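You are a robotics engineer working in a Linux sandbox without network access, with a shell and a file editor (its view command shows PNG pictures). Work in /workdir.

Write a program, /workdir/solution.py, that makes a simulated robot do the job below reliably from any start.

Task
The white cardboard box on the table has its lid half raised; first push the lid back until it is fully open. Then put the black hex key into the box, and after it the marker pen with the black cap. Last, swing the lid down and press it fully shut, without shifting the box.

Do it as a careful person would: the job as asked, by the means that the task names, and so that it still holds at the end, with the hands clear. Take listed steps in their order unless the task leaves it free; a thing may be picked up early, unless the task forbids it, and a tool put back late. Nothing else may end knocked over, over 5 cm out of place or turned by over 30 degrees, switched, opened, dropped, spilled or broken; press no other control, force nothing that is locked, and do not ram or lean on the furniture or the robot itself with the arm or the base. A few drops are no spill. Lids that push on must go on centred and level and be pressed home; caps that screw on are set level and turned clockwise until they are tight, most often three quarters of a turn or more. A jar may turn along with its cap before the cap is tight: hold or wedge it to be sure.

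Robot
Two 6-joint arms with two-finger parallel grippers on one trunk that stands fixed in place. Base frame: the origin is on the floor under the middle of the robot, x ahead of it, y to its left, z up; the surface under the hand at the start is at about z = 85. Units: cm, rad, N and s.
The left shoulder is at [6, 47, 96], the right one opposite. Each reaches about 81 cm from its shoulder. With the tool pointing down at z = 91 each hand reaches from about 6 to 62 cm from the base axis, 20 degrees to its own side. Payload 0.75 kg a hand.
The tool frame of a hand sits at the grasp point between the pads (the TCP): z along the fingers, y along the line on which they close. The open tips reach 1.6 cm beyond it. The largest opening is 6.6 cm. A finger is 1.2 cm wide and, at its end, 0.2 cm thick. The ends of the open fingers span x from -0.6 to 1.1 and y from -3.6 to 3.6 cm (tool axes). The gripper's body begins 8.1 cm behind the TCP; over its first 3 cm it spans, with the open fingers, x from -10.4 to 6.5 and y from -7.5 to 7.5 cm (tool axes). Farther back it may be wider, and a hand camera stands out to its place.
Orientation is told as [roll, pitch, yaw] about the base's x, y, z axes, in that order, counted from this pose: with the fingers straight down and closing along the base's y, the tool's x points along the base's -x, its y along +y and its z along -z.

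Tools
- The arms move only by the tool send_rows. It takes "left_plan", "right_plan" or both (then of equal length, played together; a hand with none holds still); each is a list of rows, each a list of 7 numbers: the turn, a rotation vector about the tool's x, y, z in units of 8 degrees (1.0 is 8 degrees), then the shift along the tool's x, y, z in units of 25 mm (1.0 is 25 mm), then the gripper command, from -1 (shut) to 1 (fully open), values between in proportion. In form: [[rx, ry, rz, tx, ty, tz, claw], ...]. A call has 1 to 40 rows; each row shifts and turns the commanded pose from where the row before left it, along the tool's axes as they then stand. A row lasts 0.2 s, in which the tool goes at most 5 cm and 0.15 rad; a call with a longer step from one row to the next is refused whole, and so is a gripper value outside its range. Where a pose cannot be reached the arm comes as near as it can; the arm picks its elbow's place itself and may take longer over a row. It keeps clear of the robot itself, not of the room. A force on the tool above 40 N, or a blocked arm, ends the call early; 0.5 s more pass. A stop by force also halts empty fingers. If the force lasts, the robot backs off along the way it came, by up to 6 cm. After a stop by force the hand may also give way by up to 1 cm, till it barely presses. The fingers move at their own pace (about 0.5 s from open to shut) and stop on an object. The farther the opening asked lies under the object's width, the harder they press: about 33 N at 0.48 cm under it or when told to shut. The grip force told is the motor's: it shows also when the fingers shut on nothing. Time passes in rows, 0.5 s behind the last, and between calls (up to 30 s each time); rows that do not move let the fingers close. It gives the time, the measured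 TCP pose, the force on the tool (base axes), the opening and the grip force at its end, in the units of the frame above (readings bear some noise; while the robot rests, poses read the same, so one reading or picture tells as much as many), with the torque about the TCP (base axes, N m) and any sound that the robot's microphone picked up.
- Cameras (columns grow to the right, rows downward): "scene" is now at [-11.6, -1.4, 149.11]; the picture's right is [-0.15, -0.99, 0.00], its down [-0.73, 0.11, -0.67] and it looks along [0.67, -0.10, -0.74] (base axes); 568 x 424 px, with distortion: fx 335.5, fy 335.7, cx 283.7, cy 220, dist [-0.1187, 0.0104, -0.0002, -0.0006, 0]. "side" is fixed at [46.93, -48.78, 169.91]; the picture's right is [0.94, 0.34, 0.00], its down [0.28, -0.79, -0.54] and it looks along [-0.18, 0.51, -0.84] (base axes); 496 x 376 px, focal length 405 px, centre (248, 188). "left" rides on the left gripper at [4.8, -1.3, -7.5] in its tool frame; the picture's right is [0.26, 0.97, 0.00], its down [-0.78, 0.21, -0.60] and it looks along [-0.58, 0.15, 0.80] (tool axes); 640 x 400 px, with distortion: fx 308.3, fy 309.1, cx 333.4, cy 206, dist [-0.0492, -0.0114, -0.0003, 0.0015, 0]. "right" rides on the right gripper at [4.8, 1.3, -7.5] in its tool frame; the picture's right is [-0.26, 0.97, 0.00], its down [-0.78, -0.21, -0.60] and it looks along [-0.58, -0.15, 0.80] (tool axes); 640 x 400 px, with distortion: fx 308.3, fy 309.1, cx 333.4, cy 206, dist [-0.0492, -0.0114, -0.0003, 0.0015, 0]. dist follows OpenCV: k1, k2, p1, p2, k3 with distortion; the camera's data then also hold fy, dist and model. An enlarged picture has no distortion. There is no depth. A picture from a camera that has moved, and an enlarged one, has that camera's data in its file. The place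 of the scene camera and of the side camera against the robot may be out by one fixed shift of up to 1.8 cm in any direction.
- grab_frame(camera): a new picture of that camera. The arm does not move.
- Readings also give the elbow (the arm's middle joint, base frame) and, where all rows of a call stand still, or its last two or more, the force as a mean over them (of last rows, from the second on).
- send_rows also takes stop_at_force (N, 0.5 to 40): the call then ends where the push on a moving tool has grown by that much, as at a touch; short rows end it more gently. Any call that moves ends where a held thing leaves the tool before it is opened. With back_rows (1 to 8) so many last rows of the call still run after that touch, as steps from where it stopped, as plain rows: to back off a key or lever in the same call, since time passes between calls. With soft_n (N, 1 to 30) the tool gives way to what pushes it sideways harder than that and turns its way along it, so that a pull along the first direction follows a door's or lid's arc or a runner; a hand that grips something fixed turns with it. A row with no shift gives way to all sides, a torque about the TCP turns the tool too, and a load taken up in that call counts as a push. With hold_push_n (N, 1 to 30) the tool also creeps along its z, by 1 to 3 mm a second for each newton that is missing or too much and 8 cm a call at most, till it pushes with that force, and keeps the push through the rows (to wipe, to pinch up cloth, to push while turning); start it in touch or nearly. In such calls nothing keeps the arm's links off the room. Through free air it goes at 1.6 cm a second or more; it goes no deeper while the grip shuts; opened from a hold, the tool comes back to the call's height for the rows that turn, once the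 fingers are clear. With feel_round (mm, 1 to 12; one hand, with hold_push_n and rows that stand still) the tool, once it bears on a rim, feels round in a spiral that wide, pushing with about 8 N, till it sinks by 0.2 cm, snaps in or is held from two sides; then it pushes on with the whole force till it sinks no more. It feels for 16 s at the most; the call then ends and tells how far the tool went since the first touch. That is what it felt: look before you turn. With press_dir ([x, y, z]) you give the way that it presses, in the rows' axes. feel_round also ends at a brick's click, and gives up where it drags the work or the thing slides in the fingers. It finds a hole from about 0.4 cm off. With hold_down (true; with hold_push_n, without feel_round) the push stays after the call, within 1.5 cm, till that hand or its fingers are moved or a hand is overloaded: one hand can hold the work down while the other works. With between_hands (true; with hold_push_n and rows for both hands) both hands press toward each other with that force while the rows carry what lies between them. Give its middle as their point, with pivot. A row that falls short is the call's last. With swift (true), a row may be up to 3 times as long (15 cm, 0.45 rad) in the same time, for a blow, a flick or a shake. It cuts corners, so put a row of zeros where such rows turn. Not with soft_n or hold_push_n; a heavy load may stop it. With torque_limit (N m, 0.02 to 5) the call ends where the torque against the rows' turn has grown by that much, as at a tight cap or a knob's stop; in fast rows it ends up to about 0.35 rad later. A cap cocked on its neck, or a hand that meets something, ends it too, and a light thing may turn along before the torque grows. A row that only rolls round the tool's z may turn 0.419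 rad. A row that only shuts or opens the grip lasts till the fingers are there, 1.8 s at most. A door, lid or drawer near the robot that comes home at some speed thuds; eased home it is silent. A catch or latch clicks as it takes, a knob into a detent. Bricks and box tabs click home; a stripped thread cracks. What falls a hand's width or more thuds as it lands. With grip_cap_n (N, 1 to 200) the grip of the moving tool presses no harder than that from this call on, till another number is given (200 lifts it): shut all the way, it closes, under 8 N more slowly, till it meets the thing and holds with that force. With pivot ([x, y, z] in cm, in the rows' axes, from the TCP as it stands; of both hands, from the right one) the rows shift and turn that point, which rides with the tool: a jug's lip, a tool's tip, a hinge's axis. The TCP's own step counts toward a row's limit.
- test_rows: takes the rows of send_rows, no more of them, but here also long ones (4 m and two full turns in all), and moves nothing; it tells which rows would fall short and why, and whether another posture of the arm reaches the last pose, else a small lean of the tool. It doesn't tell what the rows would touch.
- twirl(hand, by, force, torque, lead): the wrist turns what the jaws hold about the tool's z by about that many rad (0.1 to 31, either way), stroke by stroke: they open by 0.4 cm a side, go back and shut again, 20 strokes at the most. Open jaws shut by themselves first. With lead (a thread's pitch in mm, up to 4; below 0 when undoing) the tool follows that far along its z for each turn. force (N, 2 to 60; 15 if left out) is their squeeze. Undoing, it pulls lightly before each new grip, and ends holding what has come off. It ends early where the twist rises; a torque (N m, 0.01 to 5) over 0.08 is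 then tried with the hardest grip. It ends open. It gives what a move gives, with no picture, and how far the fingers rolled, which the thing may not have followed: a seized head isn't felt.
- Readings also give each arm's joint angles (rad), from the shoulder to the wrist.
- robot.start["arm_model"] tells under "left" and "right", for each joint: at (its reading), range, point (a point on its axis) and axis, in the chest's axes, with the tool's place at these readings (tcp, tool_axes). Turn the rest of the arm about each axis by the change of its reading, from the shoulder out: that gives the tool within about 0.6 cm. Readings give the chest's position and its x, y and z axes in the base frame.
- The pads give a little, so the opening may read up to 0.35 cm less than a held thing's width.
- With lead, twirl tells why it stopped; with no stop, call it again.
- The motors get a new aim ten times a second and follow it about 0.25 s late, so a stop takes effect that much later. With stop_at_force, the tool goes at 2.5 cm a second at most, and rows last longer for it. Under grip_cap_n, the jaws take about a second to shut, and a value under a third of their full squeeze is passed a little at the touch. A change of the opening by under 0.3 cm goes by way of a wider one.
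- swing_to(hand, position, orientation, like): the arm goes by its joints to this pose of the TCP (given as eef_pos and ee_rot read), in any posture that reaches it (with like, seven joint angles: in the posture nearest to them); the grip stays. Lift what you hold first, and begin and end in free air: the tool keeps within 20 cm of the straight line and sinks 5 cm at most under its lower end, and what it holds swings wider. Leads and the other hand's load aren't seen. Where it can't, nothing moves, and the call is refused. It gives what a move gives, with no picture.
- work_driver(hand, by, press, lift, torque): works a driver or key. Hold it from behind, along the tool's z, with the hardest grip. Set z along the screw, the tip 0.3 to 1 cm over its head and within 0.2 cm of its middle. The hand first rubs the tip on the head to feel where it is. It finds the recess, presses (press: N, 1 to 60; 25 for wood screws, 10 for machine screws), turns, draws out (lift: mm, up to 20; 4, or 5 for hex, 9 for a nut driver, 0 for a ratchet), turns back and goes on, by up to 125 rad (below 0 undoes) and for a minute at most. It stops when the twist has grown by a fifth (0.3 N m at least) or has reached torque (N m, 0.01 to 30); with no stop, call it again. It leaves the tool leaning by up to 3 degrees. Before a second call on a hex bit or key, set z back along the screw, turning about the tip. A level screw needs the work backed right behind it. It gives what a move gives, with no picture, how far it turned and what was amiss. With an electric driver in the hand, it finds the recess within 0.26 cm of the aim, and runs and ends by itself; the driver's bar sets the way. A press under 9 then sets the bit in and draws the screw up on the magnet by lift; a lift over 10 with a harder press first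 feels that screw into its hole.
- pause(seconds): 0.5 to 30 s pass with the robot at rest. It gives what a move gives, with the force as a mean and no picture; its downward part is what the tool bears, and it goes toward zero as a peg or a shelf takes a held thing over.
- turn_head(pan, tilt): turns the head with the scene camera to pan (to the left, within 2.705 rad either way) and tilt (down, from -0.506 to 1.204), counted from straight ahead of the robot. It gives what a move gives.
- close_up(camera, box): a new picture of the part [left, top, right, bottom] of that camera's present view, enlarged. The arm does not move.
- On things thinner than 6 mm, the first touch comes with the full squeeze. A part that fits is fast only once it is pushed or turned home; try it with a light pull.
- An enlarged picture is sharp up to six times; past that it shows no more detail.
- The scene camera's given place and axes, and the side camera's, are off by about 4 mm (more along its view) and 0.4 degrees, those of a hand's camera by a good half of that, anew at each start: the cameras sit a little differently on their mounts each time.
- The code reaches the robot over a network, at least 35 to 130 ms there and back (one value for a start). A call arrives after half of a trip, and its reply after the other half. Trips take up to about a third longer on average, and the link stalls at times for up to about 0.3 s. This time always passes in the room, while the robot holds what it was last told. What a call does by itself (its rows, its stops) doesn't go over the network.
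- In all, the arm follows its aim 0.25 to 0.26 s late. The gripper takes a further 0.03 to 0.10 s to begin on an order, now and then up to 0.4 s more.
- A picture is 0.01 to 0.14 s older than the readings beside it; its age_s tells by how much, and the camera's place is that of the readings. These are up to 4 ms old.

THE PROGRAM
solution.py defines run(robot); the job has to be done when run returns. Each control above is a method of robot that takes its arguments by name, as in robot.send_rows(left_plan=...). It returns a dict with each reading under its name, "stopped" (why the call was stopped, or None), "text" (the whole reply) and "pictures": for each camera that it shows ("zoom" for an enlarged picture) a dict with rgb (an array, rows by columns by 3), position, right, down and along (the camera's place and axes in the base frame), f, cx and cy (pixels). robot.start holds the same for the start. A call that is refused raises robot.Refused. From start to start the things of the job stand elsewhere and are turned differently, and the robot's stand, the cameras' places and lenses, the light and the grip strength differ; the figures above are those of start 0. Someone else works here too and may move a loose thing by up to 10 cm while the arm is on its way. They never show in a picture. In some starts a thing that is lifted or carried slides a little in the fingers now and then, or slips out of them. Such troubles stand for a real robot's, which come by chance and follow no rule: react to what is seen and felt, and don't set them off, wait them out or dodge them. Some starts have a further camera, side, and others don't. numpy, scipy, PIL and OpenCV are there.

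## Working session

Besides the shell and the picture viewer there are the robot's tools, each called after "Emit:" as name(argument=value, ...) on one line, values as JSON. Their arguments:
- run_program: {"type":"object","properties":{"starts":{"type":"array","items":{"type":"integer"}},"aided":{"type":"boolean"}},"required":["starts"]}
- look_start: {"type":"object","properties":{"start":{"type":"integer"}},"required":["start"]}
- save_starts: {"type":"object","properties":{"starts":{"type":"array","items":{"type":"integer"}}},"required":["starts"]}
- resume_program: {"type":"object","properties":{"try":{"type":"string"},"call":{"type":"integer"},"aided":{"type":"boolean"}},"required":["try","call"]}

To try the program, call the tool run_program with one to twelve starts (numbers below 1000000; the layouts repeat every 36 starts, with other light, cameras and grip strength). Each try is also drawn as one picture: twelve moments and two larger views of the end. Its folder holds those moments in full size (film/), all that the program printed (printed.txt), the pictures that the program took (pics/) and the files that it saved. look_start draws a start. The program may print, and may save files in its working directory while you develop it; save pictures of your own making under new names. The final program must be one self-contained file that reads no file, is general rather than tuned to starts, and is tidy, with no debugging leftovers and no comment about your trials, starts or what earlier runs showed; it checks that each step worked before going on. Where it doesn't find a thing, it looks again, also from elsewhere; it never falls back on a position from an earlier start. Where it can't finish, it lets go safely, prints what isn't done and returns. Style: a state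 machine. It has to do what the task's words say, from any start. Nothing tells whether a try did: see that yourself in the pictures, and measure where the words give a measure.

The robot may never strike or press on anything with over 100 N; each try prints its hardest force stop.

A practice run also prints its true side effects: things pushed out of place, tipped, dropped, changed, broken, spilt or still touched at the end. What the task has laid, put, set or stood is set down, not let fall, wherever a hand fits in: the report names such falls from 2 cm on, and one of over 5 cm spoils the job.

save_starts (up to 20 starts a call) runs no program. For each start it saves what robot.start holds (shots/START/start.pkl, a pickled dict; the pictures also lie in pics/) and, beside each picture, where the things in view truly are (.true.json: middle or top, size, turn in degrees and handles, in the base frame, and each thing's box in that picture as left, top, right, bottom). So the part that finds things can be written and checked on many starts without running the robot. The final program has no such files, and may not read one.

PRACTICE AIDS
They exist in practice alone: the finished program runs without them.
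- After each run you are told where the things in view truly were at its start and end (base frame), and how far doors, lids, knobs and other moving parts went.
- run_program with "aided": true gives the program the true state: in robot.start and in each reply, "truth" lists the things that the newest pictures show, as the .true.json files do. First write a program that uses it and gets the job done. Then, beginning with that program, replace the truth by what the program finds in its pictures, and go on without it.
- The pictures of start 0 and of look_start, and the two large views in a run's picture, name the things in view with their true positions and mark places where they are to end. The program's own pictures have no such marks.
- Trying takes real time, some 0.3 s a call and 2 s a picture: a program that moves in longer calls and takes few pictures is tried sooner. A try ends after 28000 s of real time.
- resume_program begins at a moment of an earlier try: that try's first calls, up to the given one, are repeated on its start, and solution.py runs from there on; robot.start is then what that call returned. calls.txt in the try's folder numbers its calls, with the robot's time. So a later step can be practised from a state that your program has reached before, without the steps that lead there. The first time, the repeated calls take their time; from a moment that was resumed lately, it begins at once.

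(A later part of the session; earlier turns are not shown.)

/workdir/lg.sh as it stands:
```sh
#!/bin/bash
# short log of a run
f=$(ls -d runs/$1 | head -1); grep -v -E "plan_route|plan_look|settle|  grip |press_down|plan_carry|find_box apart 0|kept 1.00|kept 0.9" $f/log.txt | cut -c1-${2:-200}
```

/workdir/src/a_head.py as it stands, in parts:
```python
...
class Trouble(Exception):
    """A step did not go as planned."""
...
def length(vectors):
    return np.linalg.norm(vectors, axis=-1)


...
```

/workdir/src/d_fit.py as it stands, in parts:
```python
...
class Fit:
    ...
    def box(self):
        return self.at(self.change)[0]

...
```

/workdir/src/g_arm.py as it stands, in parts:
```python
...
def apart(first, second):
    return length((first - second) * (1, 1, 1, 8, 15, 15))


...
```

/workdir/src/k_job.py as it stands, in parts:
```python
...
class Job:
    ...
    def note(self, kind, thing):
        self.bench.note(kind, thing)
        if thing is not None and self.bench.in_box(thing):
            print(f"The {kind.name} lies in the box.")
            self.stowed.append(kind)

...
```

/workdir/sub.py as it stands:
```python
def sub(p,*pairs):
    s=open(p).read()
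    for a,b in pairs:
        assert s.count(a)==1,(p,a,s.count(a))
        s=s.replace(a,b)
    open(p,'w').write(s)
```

```bash
cd /workdir; ls; wc -l src/*.py; grep -n "def check_box" -A45 src/k_job.py; grep -n "def line_up" -A60 src/k_job.py
```

```text
build.py
cal.pkl
dev.py
devtail.py
e1.txt
e2.txt
f0.txt
f1.txt
f2.txt
lg.sh
mont.py
mv.sh
o1.txt
o2.txt
old
par.sh
pics
probe.py
runs
shim.py
shots
solution.py
src
start0
sub.py
summ.py
t1.py
t10.py
t11.py
t12.py
t13.py
t14.py
t15.py
t16.py
t17.py
t18.py
t19.py
t2.py
t20.py
t21.py
t22.py
t23.py
t24.py
t25.py
t26.py
t27.py
t28.py
t29.py
t3.py
t30.py
t31.py
t4.py
t5.py
t6.py
t7.py
t8.py
t9.py
tab.py
v
v.png
vb.py
x1.py
x2.py
x3.py
x4.py
x5.py
x6.py
x7.py
x8.py
  126 src/a_head.py
   95 src/b_view.py
  122 src/c_box.py
  234 src/d_fit.py
  142 src/e_things.py
   95 src/f_bench.py
  286 src/g_arm.py
  364 src/h_plan.py
  479 src/k_job.py
 1943 total
150:    def check_box(self):
151-        """Makes sure that the box still stands where it was surveyed."""
152-        box = self.bench.box
153-        fit = None if self.trust_box else find_box(self.lookout.picture(), box, [box.lid])
154-        if fit is not None and fit.quality > 0.45 and fit.box.apart(box) > 1.6:
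155-            self.trust_box = True
156-            self.bench.block(fit.box.to_world(fit.box.outline(0.7)[0]))
157-            raise Trouble("the box seems to have been moved")
158-
159-    def calibrate(self, arm, like=None):
160-        """Measures the arm's error by looking at the box, from a pose like the one that it is to work in."""
161-        box = self.bench.box
162-        wanted = arm.looks + (1 if arm.looks or like is None else 2)
163-        for attempt in range(4):
164-            self.look_at(arm, box.to_world(box.outline(4.0)[0]), 27 + 3 * attempt, like if arm.looks else None)
165-            fit = Fit(Evidence(arm.picture(), box), box, [0, 0, 0, 0.03, *arm.uncertainty()], arm.frame.position)
166-            fit = fit.search().polished()
167-            if fit.quality > 0.45 and fit.seen > 0.3:
168-                arm.learn(fit.change[4:], fit.covariance[4:, 4:])
169-            if arm.looks >= wanted:
170-                return
171-        raise Trouble(f"the {arm.name} camera does not show the box clearly")
172-
173-    # ---- looking
174-
175-    def start(self):
176-        for arm in self.arms:
177-            arm.follow(plan_way_in(arm, self.tries[State.START] > 1), pace=2.0, rows=4)
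178-            arm.trail = [arm.parking]
179-        self.lookout.face(-0.1)
180-        return State.SURVEY
181-
182-    def locate_box(self):
183-        last = self.bench and self.bench.box
184-        lids = [Box.HALF_RAISED] if last is None else [last.lid]
185-        for pan in (None, -0.1, 0.35, -0.55):
186-            if pan is not None:
187-                self.lookout.face(pan)
188-                lids = np.radians([0, 40, 75, 110, 150])
189-            fit = find_box(self.lookout.picture(), last, lids)
190-            box = fit and self.lookout.measure_box(fit.box, Box.HALF_RAISED if last is None else last.lid)
191-            if box:
192-                self.trust_box &= last is not None and box.apart(last) < 1.0
193-                return box
194-        raise Trouble("the box is nowhere to be seen")
195-
364:    def line_up(self, arm, thing, carry):
365-        """The poses of the pick, turned and moved sideways to where the hovering hand's camera shows the thing."""
366-        arm.settle(carry.pick[-1], 0.4)
367-        seen = find_again(thing, arm.picture(), arm.behind_fingers(approach_opening(thing.kind)), self.bench)
368-        if seen is None:
369-            self.bench.note(thing.kind, None)
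370-            raise Trouble(f"the {thing.kind.name} is no longer under the hand")
371-        before, now = (each.frame @ grip_frame(thing, carry.grip) for each in (thing, seen))
372-        across = unit(now.axes[:, 1] * (1, 1, 0))
373-        sideways = across * (across @ (now.position - before.position))
374-        return carry.pick + np.r_[sideways, wrap(seen.yaw - thing.yaw), 0, 0]
375-
376-    def pick_up(self, arm, thing):
377-        kind, poses = thing.kind, self.carry.pick
378-        if abs(self.lower(arm, poses)) > 0.9 or length(arm.pose[:2] - poses[0, :2]) > 1.2:
379-            raise Trouble(f"the {arm.name} hand does not get down to the {kind.name}")
380-        arm.grip(release_opening(kind))
381-        arm.press_down(2.0, 1.0)
382-        arm.grip(0.0)
383-        if not max(0.1, 2 * kind.radius - 0.7) < arm.opening < 2 * kind.radius + 0.5:
384-            arm.grip(approach_opening(kind))
385-            raise Trouble(f"the fingers missed the {kind.name}")
386-        self.holder = arm
387-        self.bench.note(kind, None)
388-        arm.load = np.c_[grip_frame(thing, self.carry.grip).to_local(thing.core), np.full(len(thing.core), kind.radius)]
389-        arm.watch_load()
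390-        arm.follow(poses[1:], pace=0.8)
391-
392-    @staticmethod
393-    def lower(arm, poses):
394-        """Comes down along these poses (lowest first) till it bears lightly; gives the fingertips' height then."""
395-        arm.follow(poses[:0:-1], pace=0.8)
396-        if arm.settle(poses[1]) < 1.0:
397-            arm.follow((poses[:1] + poses[1:2]) / 2)
398-        arm.press_down(2.0, 2.4)
399-        return arm.height()
400-
401-    def set_down(self):
402-        arm, kind, carry = self.holder, self.kind, self.carry
403-        poses, into_box = carry.put, len(carry.legs) == 1
404-        self.travel(arm, poses[-1])
405-        if arm.opening < 0.1:
406-            raise Trouble(f"the {kind.name} is no longer in the hand")
407-        arm.settle(poses[-1], 0.3)
408-        if into_box:
409-            arm.follow(poses[-2::-1])
410-        if arm.settle(poses[0], 0.4) > 1.0 if into_box else self.lower(arm, poses) > 1.6:
411-            raise Trouble(f"the {arm.name} hand does not get down with the {kind.name}")
412-        self.let_go()
413-        self.bench.note(kind, carry.spot)
414-        arm.follow(poses[1:])
415-        self.trust_box = False
416-        for each in self.arms:
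417-            each.reach.reserve = Reach.RESERVE
418-        if into_box:
419-            self.look_at(arm, carry.spot.surroundings(), 24, poses[0])
420-            self.note(kind, self.look_for(arm, kind, self.bench.box.origin, 14, 0.68))
421-        else:
422-            self.tries[kind] += 1
423-            self.hints[kind] = carry.numbers[-5:]
424-        return State.SURVEY
```

```bash
cd /workdir; cat src/k_job.py
```

```text
# ---------------------------------------------------------------- the scene camera

class Lookout:
    """The camera on the head, with a correction of its tilt and height once the box has shown what they are."""

    def __init__(self, robot):
        self.robot, self.change, self.view = robot, None, None
        self.least_likeness = {KEY: 0.76, PEN: 0.76}

    def face(self, pan):
        self.robot.turn_head(pan=pan, tilt=0.8)
        self.change = None

    def _corrected(self, picture):
        view = View(picture)
        return view if self.change is None else view.moved(self.change, view.position)

    def picture(self):
        self.view = self._corrected(self.robot.grab_frame(camera="scene")["pictures"]["scene"])
        return self.view

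    def close_up(self, points, margin):
        window = self.view.window(points, margin)
        if window is None:
            raise Trouble("that place is out of the scene camera's sight")
        return self._corrected(self.robot.close_up(camera="scene", box=window)["pictures"]["zoom"])

    def measure_box(self, rough, expected_lid):
        """The box from a close-up, or None if that does not bear out the rough guess."""
        def rating(fit):
            return fit.rating() + 0.5 * fit.quality + 0.03 * (abs(fit.box.lid - expected_lid) < 0.15)

        guesses = [rough]
        for lid in (expected_lid, rough.twin_lid(self.view.position)):
            if lid < Box.OPEN + 0.15 and all(abs(lid - box.lid) > 0.15 for box in guesses):
                guesses.append(rough.with_lid(lid))
        evidence = Evidence(self.close_up(np.vstack([box.to_world(box.outline(3.0)[0]) for box in guesses]), 20), rough)
        sigma = [0.6, 0.6, 0.03, 0.06] + ([0.006, 0.006, 0.006, 0, 0, 0.7] if self.change is None else [0] * 6)
        fit = max((Fit(evidence, box, sigma).search((4, 2), 400).polished(25) for box in guesses), key=rating)
        if fit.quality < 0.4:
            return None
        if self.change is None:
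            self.change = fit.change[4:]
            self.view = self.view.moved(self.change, self.view.position)
        return fit.box

    def find(self, kind, bench):
        """The thing, sought all over the table and confirmed in a close-up, or None."""
        tried, best, least = np.zeros_like(self.view.valid), None, self.least_likeness[kind]
        table_middle = np.array([bench.front + 24, -14])
        for _ in range(3):
            rough = least < 0.93 and find_thing(kind, self.view, tried, bench, table_middle, 50, 0.5)
            if not rough:
                break
            middle = rough.frame.position
            view = self.close_up(middle + 14 * heading(np.arange(8) * np.pi / 4), 4)
            best = find_thing(kind, view, ~view.valid, bench, middle, 18, least) or best
            least = least if best is None else best.likeness
            tried |= rough.cover(self.view, 0.8)
        return best

    def misled(self, thing):
        """Asks for a better likeness from now on, since a hand found nothing where this thing seemed to lie."""
        if thing.likeness < 0.88:
            self.least_likeness[thing.kind] = max(self.least_likeness[thing.kind], thing.likeness + 0.03)


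# ---------------------------------------------------------------- the job

State = Enum("State", "START SURVEY SEARCH OPEN RAISE FETCH SET_DOWN CLOSE RECOVER FINISH END")


class Job:
    """The state machine. SURVEY checks what has been achieved and picks the next action; actions return to it."""

    ORDER = (KEY, PEN)
    FULLY_OPEN = Box.OPEN - np.radians(5)
    TRIES = {State.START: 3, State.SURVEY: 50, State.SEARCH: 6, State.OPEN: 8, State.RAISE: 3, State.FETCH: 22,
             State.SET_DOWN: 18, State.CLOSE: 9, State.RECOVER: 18}

    def __init__(self, robot):
        self.robot, self.lookout = robot, Lookout(robot)
        self.arms = [Arm(robot, name) for name in ("left", "right")]
        self.troubles = (Trouble, robot.Refused, ArithmeticError, LookupError, ValueError, cv2.error)
        self.tries = Counter()
        # What is known of the table; the box is trusted to stand still once a seeming move of it has been surveyed.
        self.bench, self.last_seen, self.trust_box = None, {}, False
        # The thing being worked on, its carry and the arm that holds it; things that may stay put while the lid opens.
        self.kind, self.carry, self.holder, self.hints, self.ready = None, None, None, {}, set()
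        # How far the job has got.
        self.opened, self.stowed, self.closed_from, self.pressed_at, self.shut = False, [], None, [], False

    def run(self):
        steps = {State.START: self.start, State.SURVEY: self.survey, State.SEARCH: self.search,
                 State.OPEN: self.open_lid, State.RAISE: self.raise_lid, State.FETCH: self.fetch,
                 State.SET_DOWN: self.set_down, State.CLOSE: self.close_lid, State.RECOVER: self.recover,
                 State.FINISH: self.finish}
        state = State.START
        while state is not State.END:
            self.tries[state] += 1
            if self.tries[state] > self.TRIES.get(state, 1):
                print(f"Giving up after too many tries at {state.name}.")
                state = State.FINISH
            try:
                state = steps[state]()
            except self.troubles as trouble:
                print(f"{state.name}: {trouble}")
                state = State.RECOVER

    # ---- moving about

    def travel(self, arm, goal, must=False):
        """Takes a hand to a pose by a clear way. If it must, it goes back along its trail until there is one."""
        route, gaps, cost = plan_route(self.bench, arm, goal, 1)
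        if cost > 2.5:
            route, gaps, cost = plan_route(self.bench, arm, goal, 4)
        if cost >= IMPOSSIBLE / 2:
            if not must or len(arm.trail) < 2:
                raise Trouble(f"no clear way for the {arm.name} hand")
            arm.retrace(len(arm.trail) - 1)
            return self.travel(arm, goal, must)
        arm.travelled = len(arm.trail)
        for first, last, gap, top_pace in zip([arm.pose, *route], route, gaps, (1.6, 2.8, 1.6)):
            rows, top_pace = (3, 1.6) if gap < 4 or arm is self.holder else (5, top_pace)
            pace = np.clip(0.7 * gap, 0.9, top_pace)
            for waypoint in between(first, last, int(np.ceil(len(arm.steps(first, last, pace)) / rows))):
                arm.follow(waypoint[None], pace, 2 * rows)
                arm.travelled = len(arm.trail)
                arm.check_load()
                if not must and length(waypoint[:3] - self.bench.box.origin) < 34:
                    self.check_box()

    def park(self, arms):
        for arm in arms:
            if apart(arm.pose, arm.parking) > 4:
                self.travel(arm, arm.parking, must=True)

    def look_at(self, arm, points, distance, like=None):
        """Takes the open hand to where its camera sees these points."""
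        pose, cost = plan_look(self.bench, arm, points, distance, like)
        if cost >= IMPOSSIBLE:
            raise Trouble(f"the {arm.name} hand cannot get a view")
        self.park(other for other in self.arms if other is not arm)
        self.travel(arm, pose)
        arm.grip(WIDE)

    def look_for(self, arm, kind, middle, half, least):
        return find_thing(kind, arm.picture(), arm.behind_fingers(WIDE), self.bench, middle, half, least)

    def check_box(self):
        """Makes sure that the box still stands where it was surveyed."""
        box = self.bench.box
        fit = None if self.trust_box else find_box(self.lookout.picture(), box, [box.lid])
        if fit is not None and fit.quality > 0.45 and fit.box.apart(box) > 1.6:
            self.trust_box = True
            self.bench.block(fit.box.to_world(fit.box.outline(0.7)[0]))
            raise Trouble("the box seems to have been moved")

    def calibrate(self, arm, like=None):
        """Measures the arm's error by looking at the box, from a pose like the one that it is to work in."""
        box = self.bench.box
        wanted = arm.looks + (1 if arm.looks or like is None else 2)
        for attempt in range(4):
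            self.look_at(arm, box.to_world(box.outline(4.0)[0]), 27 + 3 * attempt, like if arm.looks else None)
            fit = Fit(Evidence(arm.picture(), box), box, [0, 0, 0, 0.03, *arm.uncertainty()], arm.frame.position)
            fit = fit.search().polished()
            if fit.quality > 0.45 and fit.seen > 0.3:
                arm.learn(fit.change[4:], fit.covariance[4:, 4:])
            if arm.looks >= wanted:
                return
        raise Trouble(f"the {arm.name} camera does not show the box clearly")

    # ---- looking

    def start(self):
        for arm in self.arms:
            arm.follow(plan_way_in(arm, self.tries[State.START] > 1), pace=2.0, rows=4)
            arm.trail = [arm.parking]
        self.lookout.face(-0.1)
        return State.SURVEY

    def locate_box(self):
        last = self.bench and self.bench.box
        lids = [Box.HALF_RAISED] if last is None else [last.lid]
        for pan in (None, -0.1, 0.35, -0.55):
            if pan is not None:
                self.lookout.face(pan)
                lids = np.radians([0, 40, 75, 110, 150])
            fit = find_box(self.lookout.picture(), last, lids)
            box = fit and self.lookout.measure_box(fit.box, Box.HALF_RAISED if last is None else last.lid)
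            if box:
                self.trust_box &= last is not None and box.apart(last) < 1.0
                return box
        raise Trouble("the box is nowhere to be seen")

    def survey(self):
        self.park(self.arms)
        box, known = self.locate_box(), self.bench.things if self.bench else {}
        bench = Bench(box, self.lookout.view, {})
        for kind in (PEN, KEY):
            if kind not in self.stowed:
                seen, before = self.lookout.find(kind, bench), known.get(kind)
                convincing = seen is not None and (before is None or seen.likeness > before.likeness - 0.12)
                bench.note(kind, seen if convincing else before)
        self.bench = Bench(box, bench.view, bench.things)
        return self.next_action()

    def next_action(self):
        bench = self.bench
        is_open = bench.box.lid > self.FULLY_OPEN
        self.opened |= is_open
        waiting = [kind for kind in self.ORDER if kind not in self.stowed]
        if not waiting:
            self.shut = self.lid_is_home()
            return State.FINISH if self.shut else State.CLOSE
        for self.kind in waiting[:1] if is_open else waiting:
            if self.kind not in bench.things:
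                return State.SEARCH
            if not is_open and self.kind not in self.ready and self.must_move_first():
                return State.FETCH
        if not is_open:
            return State.OPEN
        if bench.in_box(bench.things[self.kind]):
            self.note(self.kind, bench.things[self.kind])
            return self.next_action()
        self.carry = self.plan(Box.OPEN)
        return State.RAISE if self.carry is None and self.plan(Box.UPRIGHT) else State.FETCH

    def lid_is_home(self):
        """Whether the lid lies flat, and either sank by its last few degrees under a press or withstood a second."""
        lid = np.degrees(self.bench.box.lid)
        return lid < 3.3 and (len(self.pressed_at) > 1 or any(3 < before - lid < 9 for before in self.pressed_at))

    def note(self, kind, thing):
        self.bench.note(kind, thing)
        if thing is not None and self.bench.in_box(thing):
            print(f"The {kind.name} lies in the box.")
            self.stowed.append(kind)

    def plan(self, lid):
        """The best way to bring the present thing into the box; the more it has been moved, the more direct."""
        kind = self.kind
        return best_chain(self.bench, self.bench.things[kind], self.arms, lid, 0.8 + 0.3 * self.tries[kind] ** 2,
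                          self.hints.get(kind, ()))

    def must_move_first(self):
        """Whether the open lid would be so much in the way of the present thing that it is better moved now."""
        later, box = self.plan(Box.OPEN), self.bench.box
        covered = box.under_open_lid(self.bench.things[self.kind].points).mean()
        cost = np.inf if later is None else later.cost + 3 * covered
        self.carry = self.plan(box.lid) if cost > 3.2 else None
        if self.carry is not None and self.carry.cost < cost - 0.3:
            return True
        self.ready.add(self.kind)
        return False

    def search(self):
        """Looks with the hands' cameras: in the box, round the thing's last place, behind the box, and all over."""
        bench, box = self.bench, self.bench.box
        places = bench.places[1::3, 1::3]
        hidden = grow(bench.behind_box, 3)[1::3, 1::3]
        near = np.min([length(places - arm.mount) for arm in self.arms], axis=0) < 74
        inside = box.outside(box.to_local(places)) < -0.5
        zones = [inside] if self.opened else []
        zones += [(length(places - self.last_seen.get(self.kind, box.origin)) < 13) & ~inside, hidden & ~inside & near]
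        zones += [bench.bare[1::3, 1::3] & near & (np.abs(places[..., 1] - y) < 14) for y in (-14, -40, 12)]
        for zone in zones:
            points = places[zone] + 0.4 * UP
            for _ in range(2):
                if len(points) < 6:
                    break
                arm = min(self.arms, key=lambda arm: plan_look(bench, arm, points, 30)[1])
                if not arm.looks:
                    self.calibrate(arm)
                self.look_at(arm, points, 30)
                thing = self.look_for(arm, self.kind, points.mean(axis=0), 32, 0.7 if zone is inside else 0.8)
                if thing is not None:
                    self.note(self.kind, thing)
                    return State.SURVEY
                points = points[~sees(box, arm, arm.frame, points)]
        print(f"The {self.kind.name} was not found.")
        self.lookout.least_likeness[self.kind] = 0.7
        return State.RAISE if box.lid > self.FULLY_OPEN else State.SURVEY

    # ---- the lid

    def push_lid(self, ends):
        stroke = plan_stroke(self.bench, self.arms, ends)
        if stroke is None or stroke.cost >= IMPOSSIBLE:
            raise Trouble("no hand can get at the lid")
        arm, path = stroke.arm, stroke.path()
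        if not (stroke.pressing and arm.looks):
            self.calibrate(arm, path[len(path) // 2])
        arm.grip(stroke.opening)
        self.travel(arm, path[0])
        arm.settle(path[0], 0.4)
        arm.follow(path[1:2])
        if arm.settle(path[1]) > 0.8:
            raise Trouble(f"the {arm.name} hand does not get to the lid")
        self.bench.box = self.bench.box.with_lid(Box.OPEN if stroke.end == Box.TOPPLED else stroke.end)
        arm.follow(path[2:-2 - stroke.pressing], pace=0.4, rows=1)
        if stroke.pressing:
            self.pressed_at.append(np.degrees(stroke.box.lid))
            arm.press_down(3.0 * len(self.pressed_at), 2.5)
        arm.follow(path[-2:])
        self.trust_box = False
        return State.SURVEY

    def open_lid(self):
        """The lid runs on to its stop once it leans far enough back; a push against the stop would tip the box."""
        lid = self.bench.box.lid
        return self.push_lid([Box.TOPPLED, (lid + Box.TOPPLED) / 2] if lid < np.radians(120) else [Box.OPEN])

    def raise_lid(self):
        """Stands the lid up for the while, to get at a thing that has come to lie under it."""
        self.ready.discard(self.kind)
        return self.push_lid([Box.UPRIGHT])

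    def close_lid(self):
        self.closed_from = self.closed_from or self.bench.box
        lid = np.degrees(self.bench.box.lid)
        ends = [65, 100, 125] if lid > 95 else [0, 35]
        return self.push_lid([np.radians(end) for end in ends if end == 0 or end < lid - 12])

    # ---- the key and the pen

    def fetch(self):
        bench, kind, carry = self.bench, self.kind, self.carry
        expected = bench.things[kind]
        if carry is None:
            print(f"No way found to carry what looks like the {kind.name}.")
            self.lookout.misled(expected)
            self.stretch_further()
            bench.note(kind, None)
            return State.SEARCH
        arm = carry.legs[0][0]
        if len(carry.legs) == 1 or not arm.looks:
            self.calibrate(arm, carry.put[0] if len(carry.legs) == 1 else None)
        self.look_at(arm, expected.surroundings(), 20, carry.pick[0])
        self.last_seen[kind] = expected.frame.position
        thing = self.look_for(arm, kind, expected.frame.position, 12, 0.72)
        if thing is None or length(thing.points - expected.points).max() > 3.5:
            self.lookout.misled(expected)
            bench.note(kind, None)
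            raise Trouble(f"the {kind.name} is not where it was")
        bench.note(kind, thing)
        carry = plan_carry(bench, thing, carry.legs, carry.numbers)
        if carry.cost >= IMPOSSIBLE:
            print(f"The {kind.name} cannot be picked up as planned.")
            self.stretch_further()
            self.carry = self.plan(carry.legs[0][1])
            return State.FETCH
        arm.grip(approach_opening(kind))
        self.travel(arm, carry.pick[-1])
        self.carry = carry._replace(pick=self.line_up(arm, thing, carry))
        self.pick_up(arm, thing)
        return State.SET_DOWN

    def stretch_further(self):
        """Lets the arms use more of their reach, till a thing has next been set down."""
        for arm in self.arms:
            arm.reach.reserve = max(arm.reach.reserve - 0.6, 0.7)

    def line_up(self, arm, thing, carry):
        """The poses of the pick, turned and moved sideways to where the hovering hand's camera shows the thing."""
        arm.settle(carry.pick[-1], 0.4)
        seen = find_again(thing, arm.picture(), arm.behind_fingers(approach_opening(thing.kind)), self.bench)
        if seen is None:
            self.bench.note(thing.kind, None)
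            raise Trouble(f"the {thing.kind.name} is no longer under the hand")
        before, now = (each.frame @ grip_frame(thing, carry.grip) for each in (thing, seen))
        across = unit(now.axes[:, 1] * (1, 1, 0))
        sideways = across * (across @ (now.position - before.position))
        return carry.pick + np.r_[sideways, wrap(seen.yaw - thing.yaw), 0, 0]

    def pick_up(self, arm, thing):
        kind, poses = thing.kind, self.carry.pick
        if abs(self.lower(arm, poses)) > 0.9 or length(arm.pose[:2] - poses[0, :2]) > 1.2:
            raise Trouble(f"the {arm.name} hand does not get down to the {kind.name}")
        arm.grip(release_opening(kind))
        arm.press_down(2.0, 1.0)
        arm.grip(0.0)
        if not max(0.1, 2 * kind.radius - 0.7) < arm.opening < 2 * kind.radius + 0.5:
            arm.grip(approach_opening(kind))
            raise Trouble(f"the fingers missed the {kind.name}")
        self.holder = arm
        self.bench.note(kind, None)
        arm.load = np.c_[grip_frame(thing, self.carry.grip).to_local(thing.core), np.full(len(thing.core), kind.radius)]
        arm.watch_load()
        arm.follow(poses[1:], pace=0.8)

    @staticmethod
    def lower(arm, poses):
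        """Comes down along these poses (lowest first) till it bears lightly; gives the fingertips' height then."""
        arm.follow(poses[:0:-1], pace=0.8)
        if arm.settle(poses[1]) < 1.0:
            arm.follow((poses[:1] + poses[1:2]) / 2)
        arm.press_down(2.0, 2.4)
        return arm.height()

    def set_down(self):
        arm, kind, carry = self.holder, self.kind, self.carry
        poses, into_box = carry.put, len(carry.legs) == 1
        self.travel(arm, poses[-1])
        if arm.opening < 0.1:
            raise Trouble(f"the {kind.name} is no longer in the hand")
        arm.settle(poses[-1], 0.3)
        if into_box:
            arm.follow(poses[-2::-1])
        if arm.settle(poses[0], 0.4) > 1.0 if into_box else self.lower(arm, poses) > 1.6:
            raise Trouble(f"the {arm.name} hand does not get down with the {kind.name}")
        self.let_go()
        self.bench.note(kind, carry.spot)
        arm.follow(poses[1:])
        self.trust_box = False
        for each in self.arms:
            each.reach.reserve = Reach.RESERVE
        if into_box:
            self.look_at(arm, carry.spot.surroundings(), 24, poses[0])
            self.note(kind, self.look_for(arm, kind, self.bench.box.origin, 14, 0.68))
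        else:
            self.tries[kind] += 1
            self.hints[kind] = carry.numbers[-5:]
        return State.SURVEY

    def let_go(self):
        arm, self.holder = self.holder, None
        arm.forget_load()
        if arm.opening > 0.1:
            arm.grip(release_opening(self.kind))

    # ---- when things go wrong, and the end

    def recover(self):
        """Backs out of a step that has failed, and lays a thing that is still held on the table."""
        if self.bench is None:
            return State.SURVEY if self.tries[State.SURVEY] else State.START
        if self.holder is not None and self.holder.opening < 0.1:
            self.last_seen[self.kind] = np.r_[self.holder.pose[:2], TABLE]
            self.let_go()
        for arm in self.arms:
            if len(arm.trail) > arm.travelled or apart(arm.pose, arm.trail[-1]) > 2.5:
                arm.retrace(arm.travelled)
        if self.holder is not None:
            self.lay_down(self.holder)
        return State.SURVEY

    def lay_down(self, arm):
        """Lays the held thing back where it was; if it dangles, sets it on its end nearby and draws it down flat."""
        poses = plan_laying(self.bench, arm) if arm.dangling else self.carry.pick
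        self.travel(arm, poses[-1], must=True)
        if arm.dangling:
            arm.press_down(3.0, 5.0)
            arm.press_down(3.0, 8.0, poses[0, :2] - poses[-1, :2])
            poses = poses[:3]
        self.lower(arm, poses)
        self.let_go()
        arm.follow(poses[1:])

    def finish(self):
        """Frees and clears the hands, and tells how far the job has got."""
        for _ in range(3 * (self.bench is not None)):
            try:
                self.recover()
                self.park(self.arms)
                break
            except self.troubles as trouble:
                print(f"FINISH: {trouble}")
        missing = ["opening the lid"] * (not self.opened)
        missing += [f"putting the {kind.name} into the box" for kind in self.ORDER if kind not in self.stowed]
        missing += ["pressing the lid shut"] * (not self.shut)
        if self.closed_from is not None and self.bench.box.apart(self.closed_from) > 2:
            missing.append("keeping the box in its place")
        print(f"Not done: {', '.join(missing)}." if missing else "Done: key and pen are in the box, its lid is shut.")
        return State.END


def run(robot):
    Job(robot).run()
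```

```bash
cd /workdir; python - <<'E'
from sub import sub
sub('src/k_job.py',
("fit.quality > 0.45 and fit.box.apart(box) > 1.6:", "fit.quality > 0.45 and 1.6 < fit.box.apart(box) < 25:"),
("""        sideways = across * (across @ (now.position - before.position))
        return""", """        sideways = across * (across @ (now.position - before.position))
        if length(sideways) > 1.25:
            self.bench.note(thing.kind, None)
            raise Trouble(f"the {thing.kind.name} seems to have been moved")
        return"""))
E
awk 'length>120' src/*.py; python build.py dev; cp -r src old/src_040; cat build.py; ls runs | tail -12
```

```text
2068 lines
import glob,sys
parts=[open(f).read().strip('\n') for f in sorted(glob.glob('/workdir/src/*.py'))]
txt='\n\n\n'.join(parts)+'\n'
if 'dev' in sys.argv: txt+='\n\n'+open('/workdir/devtail.py').read()
for a in sys.argv[1:]:
    if a.endswith('.py'): txt+='\n\n'+open(a).read()
open('/workdir/solution.py','w').write(txt); compile(txt,'solution.py','exec'); print(len(txt.splitlines()),'lines')
037_start106
037_start107
037_start98
037_start99
039_start110
039_start120
039_start122
039_start124
039_start132
039_start15
039_start87
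039_start99
```

Emit:
run_program(starts=[87,110,300,301], aided=true)

```text
start 87: the program ran to its end; ended at 805 s after 620 calls; force stops 0; side effects: none; picture: runs/041_start87/film.png
truly, at the start (base frame, cm): box lid middle [53.1, 4.3, 99.7], turned to 74.9 degrees (shut 0.0, open 150.0); hex key middle [41.4, -20.6, 85.2], turned -109.0 degrees; toy box middle [50.4, 7.2, 89.3], turned -137.0 degrees; marker pen middle [48.7, -49.1, 85.9], turned -128.0 degrees; front right wheel middle [57.9, -27.7, 89.7], turned to 0.0 degrees (shut 0.0, open 360.0); car roof middle [45.4, 44.9, 93.3], turned -91.0 degrees; car roof middle [64.7, -24.4, 94.1], turned -35.0 degrees; front right wheel middle [39.6, 48.7, 87.8], turned to 0.1 degrees (shut 0.0, open 360.0); rear right wheel middle [63.6, -19.5, 89.7], turned to 0.0 degrees (shut 0.0, open 360.0); toy car middle [63.7, -25.8, 91.5], turned -35.0 degrees; toy car middle [44.1, 44.9, 90.4], turned -91.0 degrees; front left wheel middle [39.4, 41.3, 87.8], turned to 0.1 degrees (shut 0.0, open 360.0); rear right wheel middle [49.5, 48.5, 89.4], turned to 0.1 degrees (shut 0.0, open 360.0)
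truly, at the end (base frame, cm): box lid middle [50.1, 7.8, 93.6], turned to -0.0 degrees (shut 0.0, open 150.0); hex key middle [50.6, 4.7, 85.6], turned -150.0 degrees; toy box middle [50.5, 7.4, 89.3], turned -135.0 degrees; marker pen middle [50.7, 6.6, 86.7], turned -132.0 degrees; car roof middle [45.4, 44.9, 93.3], turned -91.0 degrees; front left wheel middle [39.4, 41.3, 87.8], turned to 0.1 degrees (shut 0.0, open 360.0); toy car middle [44.1, 44.9, 90.4], turned -91.0 degrees; car roof middle [48.2, 31.1, 93.3], turned -90.0 degrees; rear left wheel middle [49.3, 41.2, 89.4], turned to 0.1 degrees (shut 0.0, open 360.0); toy car middle [46.9, 31.1, 90.4], turned -90.0 degrees; front left wheel middle [42.3, 27.5, 87.8], turned to 0.1 degrees (shut 0.0, open 360.0); front left wheel middle [55.6, 41.1, 90.5], turned to 0.3 degrees (shut 0.0, open 360.0); car roof middle [61.5, 44.7, 95.9], turned -91.0 degrees; toy car middle [60.2, 44.7, 93.0], turned -91.0 degrees; rear left wheel middle [52.2, 27.4, 89.4], turned to 0.1 degrees (shut 0.0, open 360.0); bonnet screw middle [59.7, 31.1, 93.3], turned -90.0 degrees
truly, parts that move: box lid turns from 0 (shut) to 150 (open) degrees: 74.9 at the start, -0 to 150 on the way, -0 at the end; front right wheel turns from 0 (shut) to 360 (open) degrees: 0 at the start, 0 to 0 on the way, 0 at the end; front right wheel turns from 0 (shut) to 360 (open) degrees: 0.1 at the start, 0.1 to 0.1 on the way, 0.1 at the end; rear right wheel turns from 0 (shut) to 360 (open) degrees: 0 at the start, 0 to 0 on the way, 0 at the end; front left wheel turns from 0 (shut) to 360 (open) degrees: 0.1 at the start, 0.1 to 0.1 on the way, 0.1 at the end; rear right wheel turns from 0 (shut) to 360 (open) degrees: 0.1 at the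 start, 0.1 to 0.1 on the way, 0.1 at the end; rear left wheel turns from 0 (shut) to 360 (open) degrees: 0.1 at the start, 0.1 to 0.3 on the way, 0.1 at the end; front right wheel turns from 0 (shut) to 360 (open) degrees: 0.1 at the start, 0.1 to 0.1 on the way, 0.1 at the end
The hex key lies in the box.
The marker pen lies in the box.
Done: key and pen are in the box, its lid is shut.

start 110: the program ran to its end; ended at 1107 s after 846 calls; force stops 0; side effects: none; picture: runs/041_start110/film.png
truly, at the start (base frame, cm): box lid middle [53.9, 14.3, 99.7], turned to 74.9 degrees (shut 0.0, open 150.0); hex key middle [59.6, -7.7, 85.2], turned -152.0 degrees; toy box middle [52.1, 17.8, 89.3], turned -152.0 degrees; marker pen middle [57.1, -23.0, 85.9], turned -82.0 degrees; front left wheel middle [47.3, 37.5, 87.8], turned to 0.1 degrees (shut 0.0, open 360.0); car roof middle [53.2, 41.1, 93.3], turned -90.0 degrees; toy car middle [51.9, 41.2, 90.4], turned -90.0 degrees; rear left wheel middle [57.2, 37.4, 89.4], turned to 0.1 degrees (shut 0.0, open 360.0); front left wheel middle [44.4, 51.3, 87.8], turned to 0.1 degrees (shut 0.0, open 360.0)
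truly, at the end (base frame, cm): box lid middle [51.7, 18.4, 93.6], turned to -0.0 degrees (shut 0.0, open 150.0); hex key middle [54.7, 18.9, 85.6], turned -169.0 degrees; toy box middle [51.9, 17.9, 89.3], turned -152.0 degrees; marker pen middle [52.1, 17.4, 86.7], turned 22.0 degrees; car roof middle [50.4, 54.9, 93.3], turned -91.0 degrees; front left wheel middle [44.4, 51.3, 87.8], turned to 0.1 degrees (shut 0.0, open 360.0); car roof middle [53.2, 41.1, 93.3], turned -90.0 degrees; front left wheel middle [47.3, 37.5, 87.8], turned to 0.1 degrees (shut 0.0, open 360.0); toy car middle [49.1, 54.9, 90.4], turned -91.0 degrees; toy car middle [51.9, 41.2, 90.4], turned -90.0 degrees; rear left wheel middle [54.3, 51.2, 89.4], turned to 0.1 degrees (shut 0.0, open 360.0); rear left wheel middle [57.2, 37.4, 89.4], turned to 0.1 degrees (shut 0.0, open 360.0); front left wheel middle [60.6, 51.1, 90.5], turned to 0.3 degrees (shut 0.0, open 360.0); bonnet screw middle [64.6, 41.2, 93.3], turned -90.0 degrees; car roof middle [66.5, 54.7, 95.9], turned -91.0 degrees; front left wheel middle [63.5, 37.5, 90.5], turned to 0.3 degrees (shut 0.0, open 360.0)
truly, parts that move: box lid turns from 0 (shut) to 150 (open) degrees: 74.9 at the start, -0 to 150 on the way, -0 at the end; front left wheel turns from 0 (shut) to 360 (open) degrees: 0.1 at the start, 0.1 to 0.1 on the way, 0.1 at the end; rear left wheel turns from 0 (shut) to 360 (open) degrees: 0.1 at the start, 0.1 to 0.3 on the way, 0.1 at the end; front left wheel turns from 0 (shut) to 360 (open) degrees: 0.1 at the start, 0.1 to 0.1 on the way, 0.1 at the end; rear left wheel turns from 0 (shut) to 360 (open) degrees: 0.1 at the start, 0.1 to 0.1 on the way, 0.1 at the end; rear left wheel turns from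 0 (shut) to 360 (open) degrees: 0.1 at the start, 0.1 to 0.1 on the way, 0.1 at the end; front left wheel turns from 0 (shut) to 360 (open) degrees: 0.3 at the start, 0.3 to 0.3 on the way, 0.3 at the end; front left wheel turns from 0 (shut) to 360 (open) degrees: 0.3 at the start, 0.3 to 0.3 on the way, 0.3 at the end
SET_DOWN: the right arm: stopped in row 1 (right hand): the held thing left the tool; the commanded pose is now the measured 
FETCH: the hex key is no longer under the hand
SET_DOWN: the right arm: stopped in row 1 (right hand): the held thing left the tool; the commanded pose is now the measured 
The hex key lies in the box.
The marker pen lies in the box.
Done: key and pen are in the box, its lid is shut.

start 300: the program ran to its end; ended at 1065 s after 806 calls; force stops 0; side effects: none; picture: runs/041_start300/film.png
truly, at the start (base frame, cm): box lid middle [48.4, 8.5, 99.7], turned to 74.9 degrees (shut 0.0, open 150.0); hex key middle [54.2, -6.9, 85.2], turned 7.0 degrees; toy box middle [52.3, 8.2, 89.3], turned 86.0 degrees; marker pen middle [54.0, -25.9, 85.9], turned 14.0 degrees; front right wheel middle [44.6, 53.7, 87.8], turned to 0.1 degrees (shut 0.0, open 360.0); car roof middle [50.4, 49.9, 93.3], turned -91.0 degrees; toy car middle [49.1, 49.9, 90.4], turned -91.0 degrees; front left wheel middle [44.4, 46.3, 87.8], turned to 0.1 degrees (shut 0.0, open 360.0); rear right wheel middle [54.4, 53.5, 89.4], turned to 0.1 degrees (shut 0.0, open 360.0); rear left wheel middle [54.3, 46.2, 89.4], turned to 0.1 degrees (shut 0.0, open 360.0); front right wheel middle [60.8, 53.5, 90.5], turned to 0.3 degrees (shut 0.0, open 360.0)
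truly, at the end (base frame, cm): box lid middle [52.5, 8.1, 93.6], turned to -0.0 degrees (shut 0.0, open 150.0); hex key middle [53.6, 8.4, 85.6], turned -98.0 degrees; toy box middle [51.9, 8.2, 89.3], turned 88.0 degrees; marker pen middle [49.7, 8.9, 86.2], turned -95.0 degrees; car roof middle [50.4, 49.9, 93.3], turned -91.0 degrees; front left wheel middle [44.4, 46.3, 87.8], turned to 0.1 degrees (shut 0.0, open 360.0); toy car middle [49.1, 49.9, 90.4], turned -91.0 degrees; car roof middle [53.2, 36.1, 93.3], turned -90.0 degrees; roof screw middle [53.8, 36.1, 93.5], turned -90.0 degrees; front left wheel middle [47.3, 32.5, 87.8], turned to 0.1 degrees (shut 0.0, open 360.0); toy car middle [51.9, 36.2, 90.4], turned -90.0 degrees; rear left wheel middle [54.3, 46.2, 89.4], turned to 0.1 degrees (shut 0.0, open 360.0); front left wheel middle [60.6, 46.1, 90.5], turned to 0.3 degrees (shut 0.0, open 360.0); rear left wheel middle [57.2, 32.4, 89.4], turned to 0.1 degrees (shut 0.0, open 360.0); car roof middle [66.5, 49.7, 95.9], turned -91.0 degrees; bonnet screw middle [64.6, 36.2, 93.3], turned -90.0 degrees
truly, parts that move: box lid turns from 0 (shut) to 150 (open) degrees: 74.9 at the start, -0 to 150 on the way, -0 at the end; front right wheel turns from 0 (shut) to 360 (open) degrees: 0.1 at the start, 0.1 to 0.1 on the way, 0.1 at the end; front left wheel turns from 0 (shut) to 360 (open) degrees: 0.1 at the start, 0 to 0.1 on the way, 0.1 at the end; rear right wheel turns from 0 (shut) to 360 (open) degrees: 0.1 at the start, 0 to 0.1 on the way, 0 at the end; rear left wheel turns from 0 (shut) to 360 (open) degrees: 0.1 at the start, 0 to 0.1 on the way, 0.1 at the end; front right wheel turns from 0 (shut) to 360 (open) degrees: 0.3 at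 the start, 0.3 to 0.3 on the way, 0.3 at the end; front left wheel turns from 0 (shut) to 360 (open) degrees: 0.1 at the start, 0.1 to 0.1 on the way, 0.1 at the end; front left wheel turns from 0 (shut) to 360 (open) degrees: 0.1 at the start, 0.1 to 0.1 on the way, 0.1 at the end
The hex key lies in the box.
SET_DOWN: the box seems to have been moved
The marker pen lies in the box.
Done: key and pen are in the box, its lid is shut.

start 301: the program ran to its end; ended at 826 s after 638 calls; force stops 0; side effects: hex key was let fall 3 cm into its place; picture: runs/041_start301/film.png
truly, at the start (base frame, cm): box lid middle [41.7, 5.5, 99.7], turned to 74.9 degrees (shut 0.0, open 150.0); hex key middle [45.3, -27.5, 85.2], turned -123.0 degrees; toy box middle [40.3, 9.2, 89.3], turned -160.0 degrees; marker pen middle [34.6, -52.9, 85.9], turned 119.0 degrees; front right wheel middle [52.9, -22.7, 89.7], turned to 0.0 degrees (shut 0.0, open 360.0); car roof middle [59.7, -19.4, 94.1], turned -35.0 degrees; front left wheel middle [37.3, 32.5, 87.8], turned to 0.1 degrees (shut 0.0, open 360.0); toy car middle [58.7, -20.8, 91.5], turned -35.0 degrees; car roof middle [43.2, 36.1, 93.3], turned -90.0 degrees; rear right wheel middle [58.6, -14.5, 89.7], turned to 0.0 degrees (shut 0.0, open 360.0); rear left wheel middle [47.2, 32.4, 89.4], turned to 0.1 degrees (shut 0.0, open 360.0); toy car middle [41.9, 36.1, 90.4], turned -90.0 degrees; front left wheel middle [53.5, 32.5, 90.5], turned to 0.3 degrees (shut 0.0, open 360.0)
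truly, at the end (base frame, cm): box lid middle [40.1, 9.8, 93.6], turned to -0.0 degrees (shut 0.0, open 150.0); hex key middle [40.9, 8.8, 85.6], turned -149.0 degrees; toy box middle [40.3, 9.2, 89.3], turned -160.0 degrees; marker pen middle [38.0, 10.9, 86.4], turned 39.0 degrees; car roof middle [40.4, 49.9, 93.3], turned -91.0 degrees; car roof middle [43.2, 36.1, 93.3], turned -90.0 degrees; front left wheel middle [34.4, 46.3, 87.8], turned to 0.1 degrees (shut 0.0, open 360.0); toy car middle [39.1, 49.9, 90.4], turned -91.0 degrees; rear left wheel middle [44.3, 46.2, 89.4], turned to 0.1 degrees (shut 0.0, open 360.0); toy car middle [41.9, 36.1, 90.4], turned -90.0 degrees; front left wheel middle [37.3, 32.5, 87.8], turned to 0.1 degrees (shut 0.0, open 360.0); front left wheel middle [50.6, 46.1, 90.5], turned to 0.3 degrees (shut 0.0, open 360.0); car roof middle [56.5, 49.7, 95.9], turned -91.0 degrees; rear left wheel middle [47.2, 32.4, 89.4], turned to 0.1 degrees (shut 0.0, open 360.0); bonnet screw middle [54.7, 36.1, 93.3], turned -90.0 degrees; toy car middle [55.2, 49.7, 93.0], turned -91.0 degrees
truly, parts that move: box lid turns from 0 (shut) to 150 (open) degrees: 74.9 at the start, -0 to 150 on the way, -0 at the end; front right wheel turns from 0 (shut) to 360 (open) degrees: 0 at the start, 0 to 0 on the way, 0 at the end; front left wheel turns from 0 (shut) to 360 (open) degrees: 0.1 at the start, 0.1 to 0.1 on the way, 0.1 at the end; rear right wheel turns from 0 (shut) to 360 (open) degrees: 0 at the start, 0 to 0 on the way, 0 at the end; rear left wheel turns from 0 (shut) to 360 (open) degrees: 0.1 at the start, 0.1 to 0.1 on the way, 0.1 at the end; front left wheel turns from 0 (shut) to 360 (open) degrees: 0.3 at the start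, 0.3 to 0.3 on the way, 0.3 at the end; front left wheel turns from 0 (shut) to 360 (open) degrees: 0.1 at the start, 0.1 to 0.1 on the way, 0.1 at the end; rear left wheel turns from 0 (shut) to 360 (open) degrees: 0.1 at the start, 0.1 to 0.1 on the way, 0.1 at the end
FETCH: the hex key is no longer under the hand
The hex key lies in the box.
The marker pen lies in the box.
Done: key and pen are in the box, its lid is shut.
```

```bash
cd /workdir; bash lg.sh runs/041_start301 200 | head -80
```

```text
ls: cannot access 'runs/runs/041_start301': No such file or directory
grep: /log.txt: No such file or directory
```

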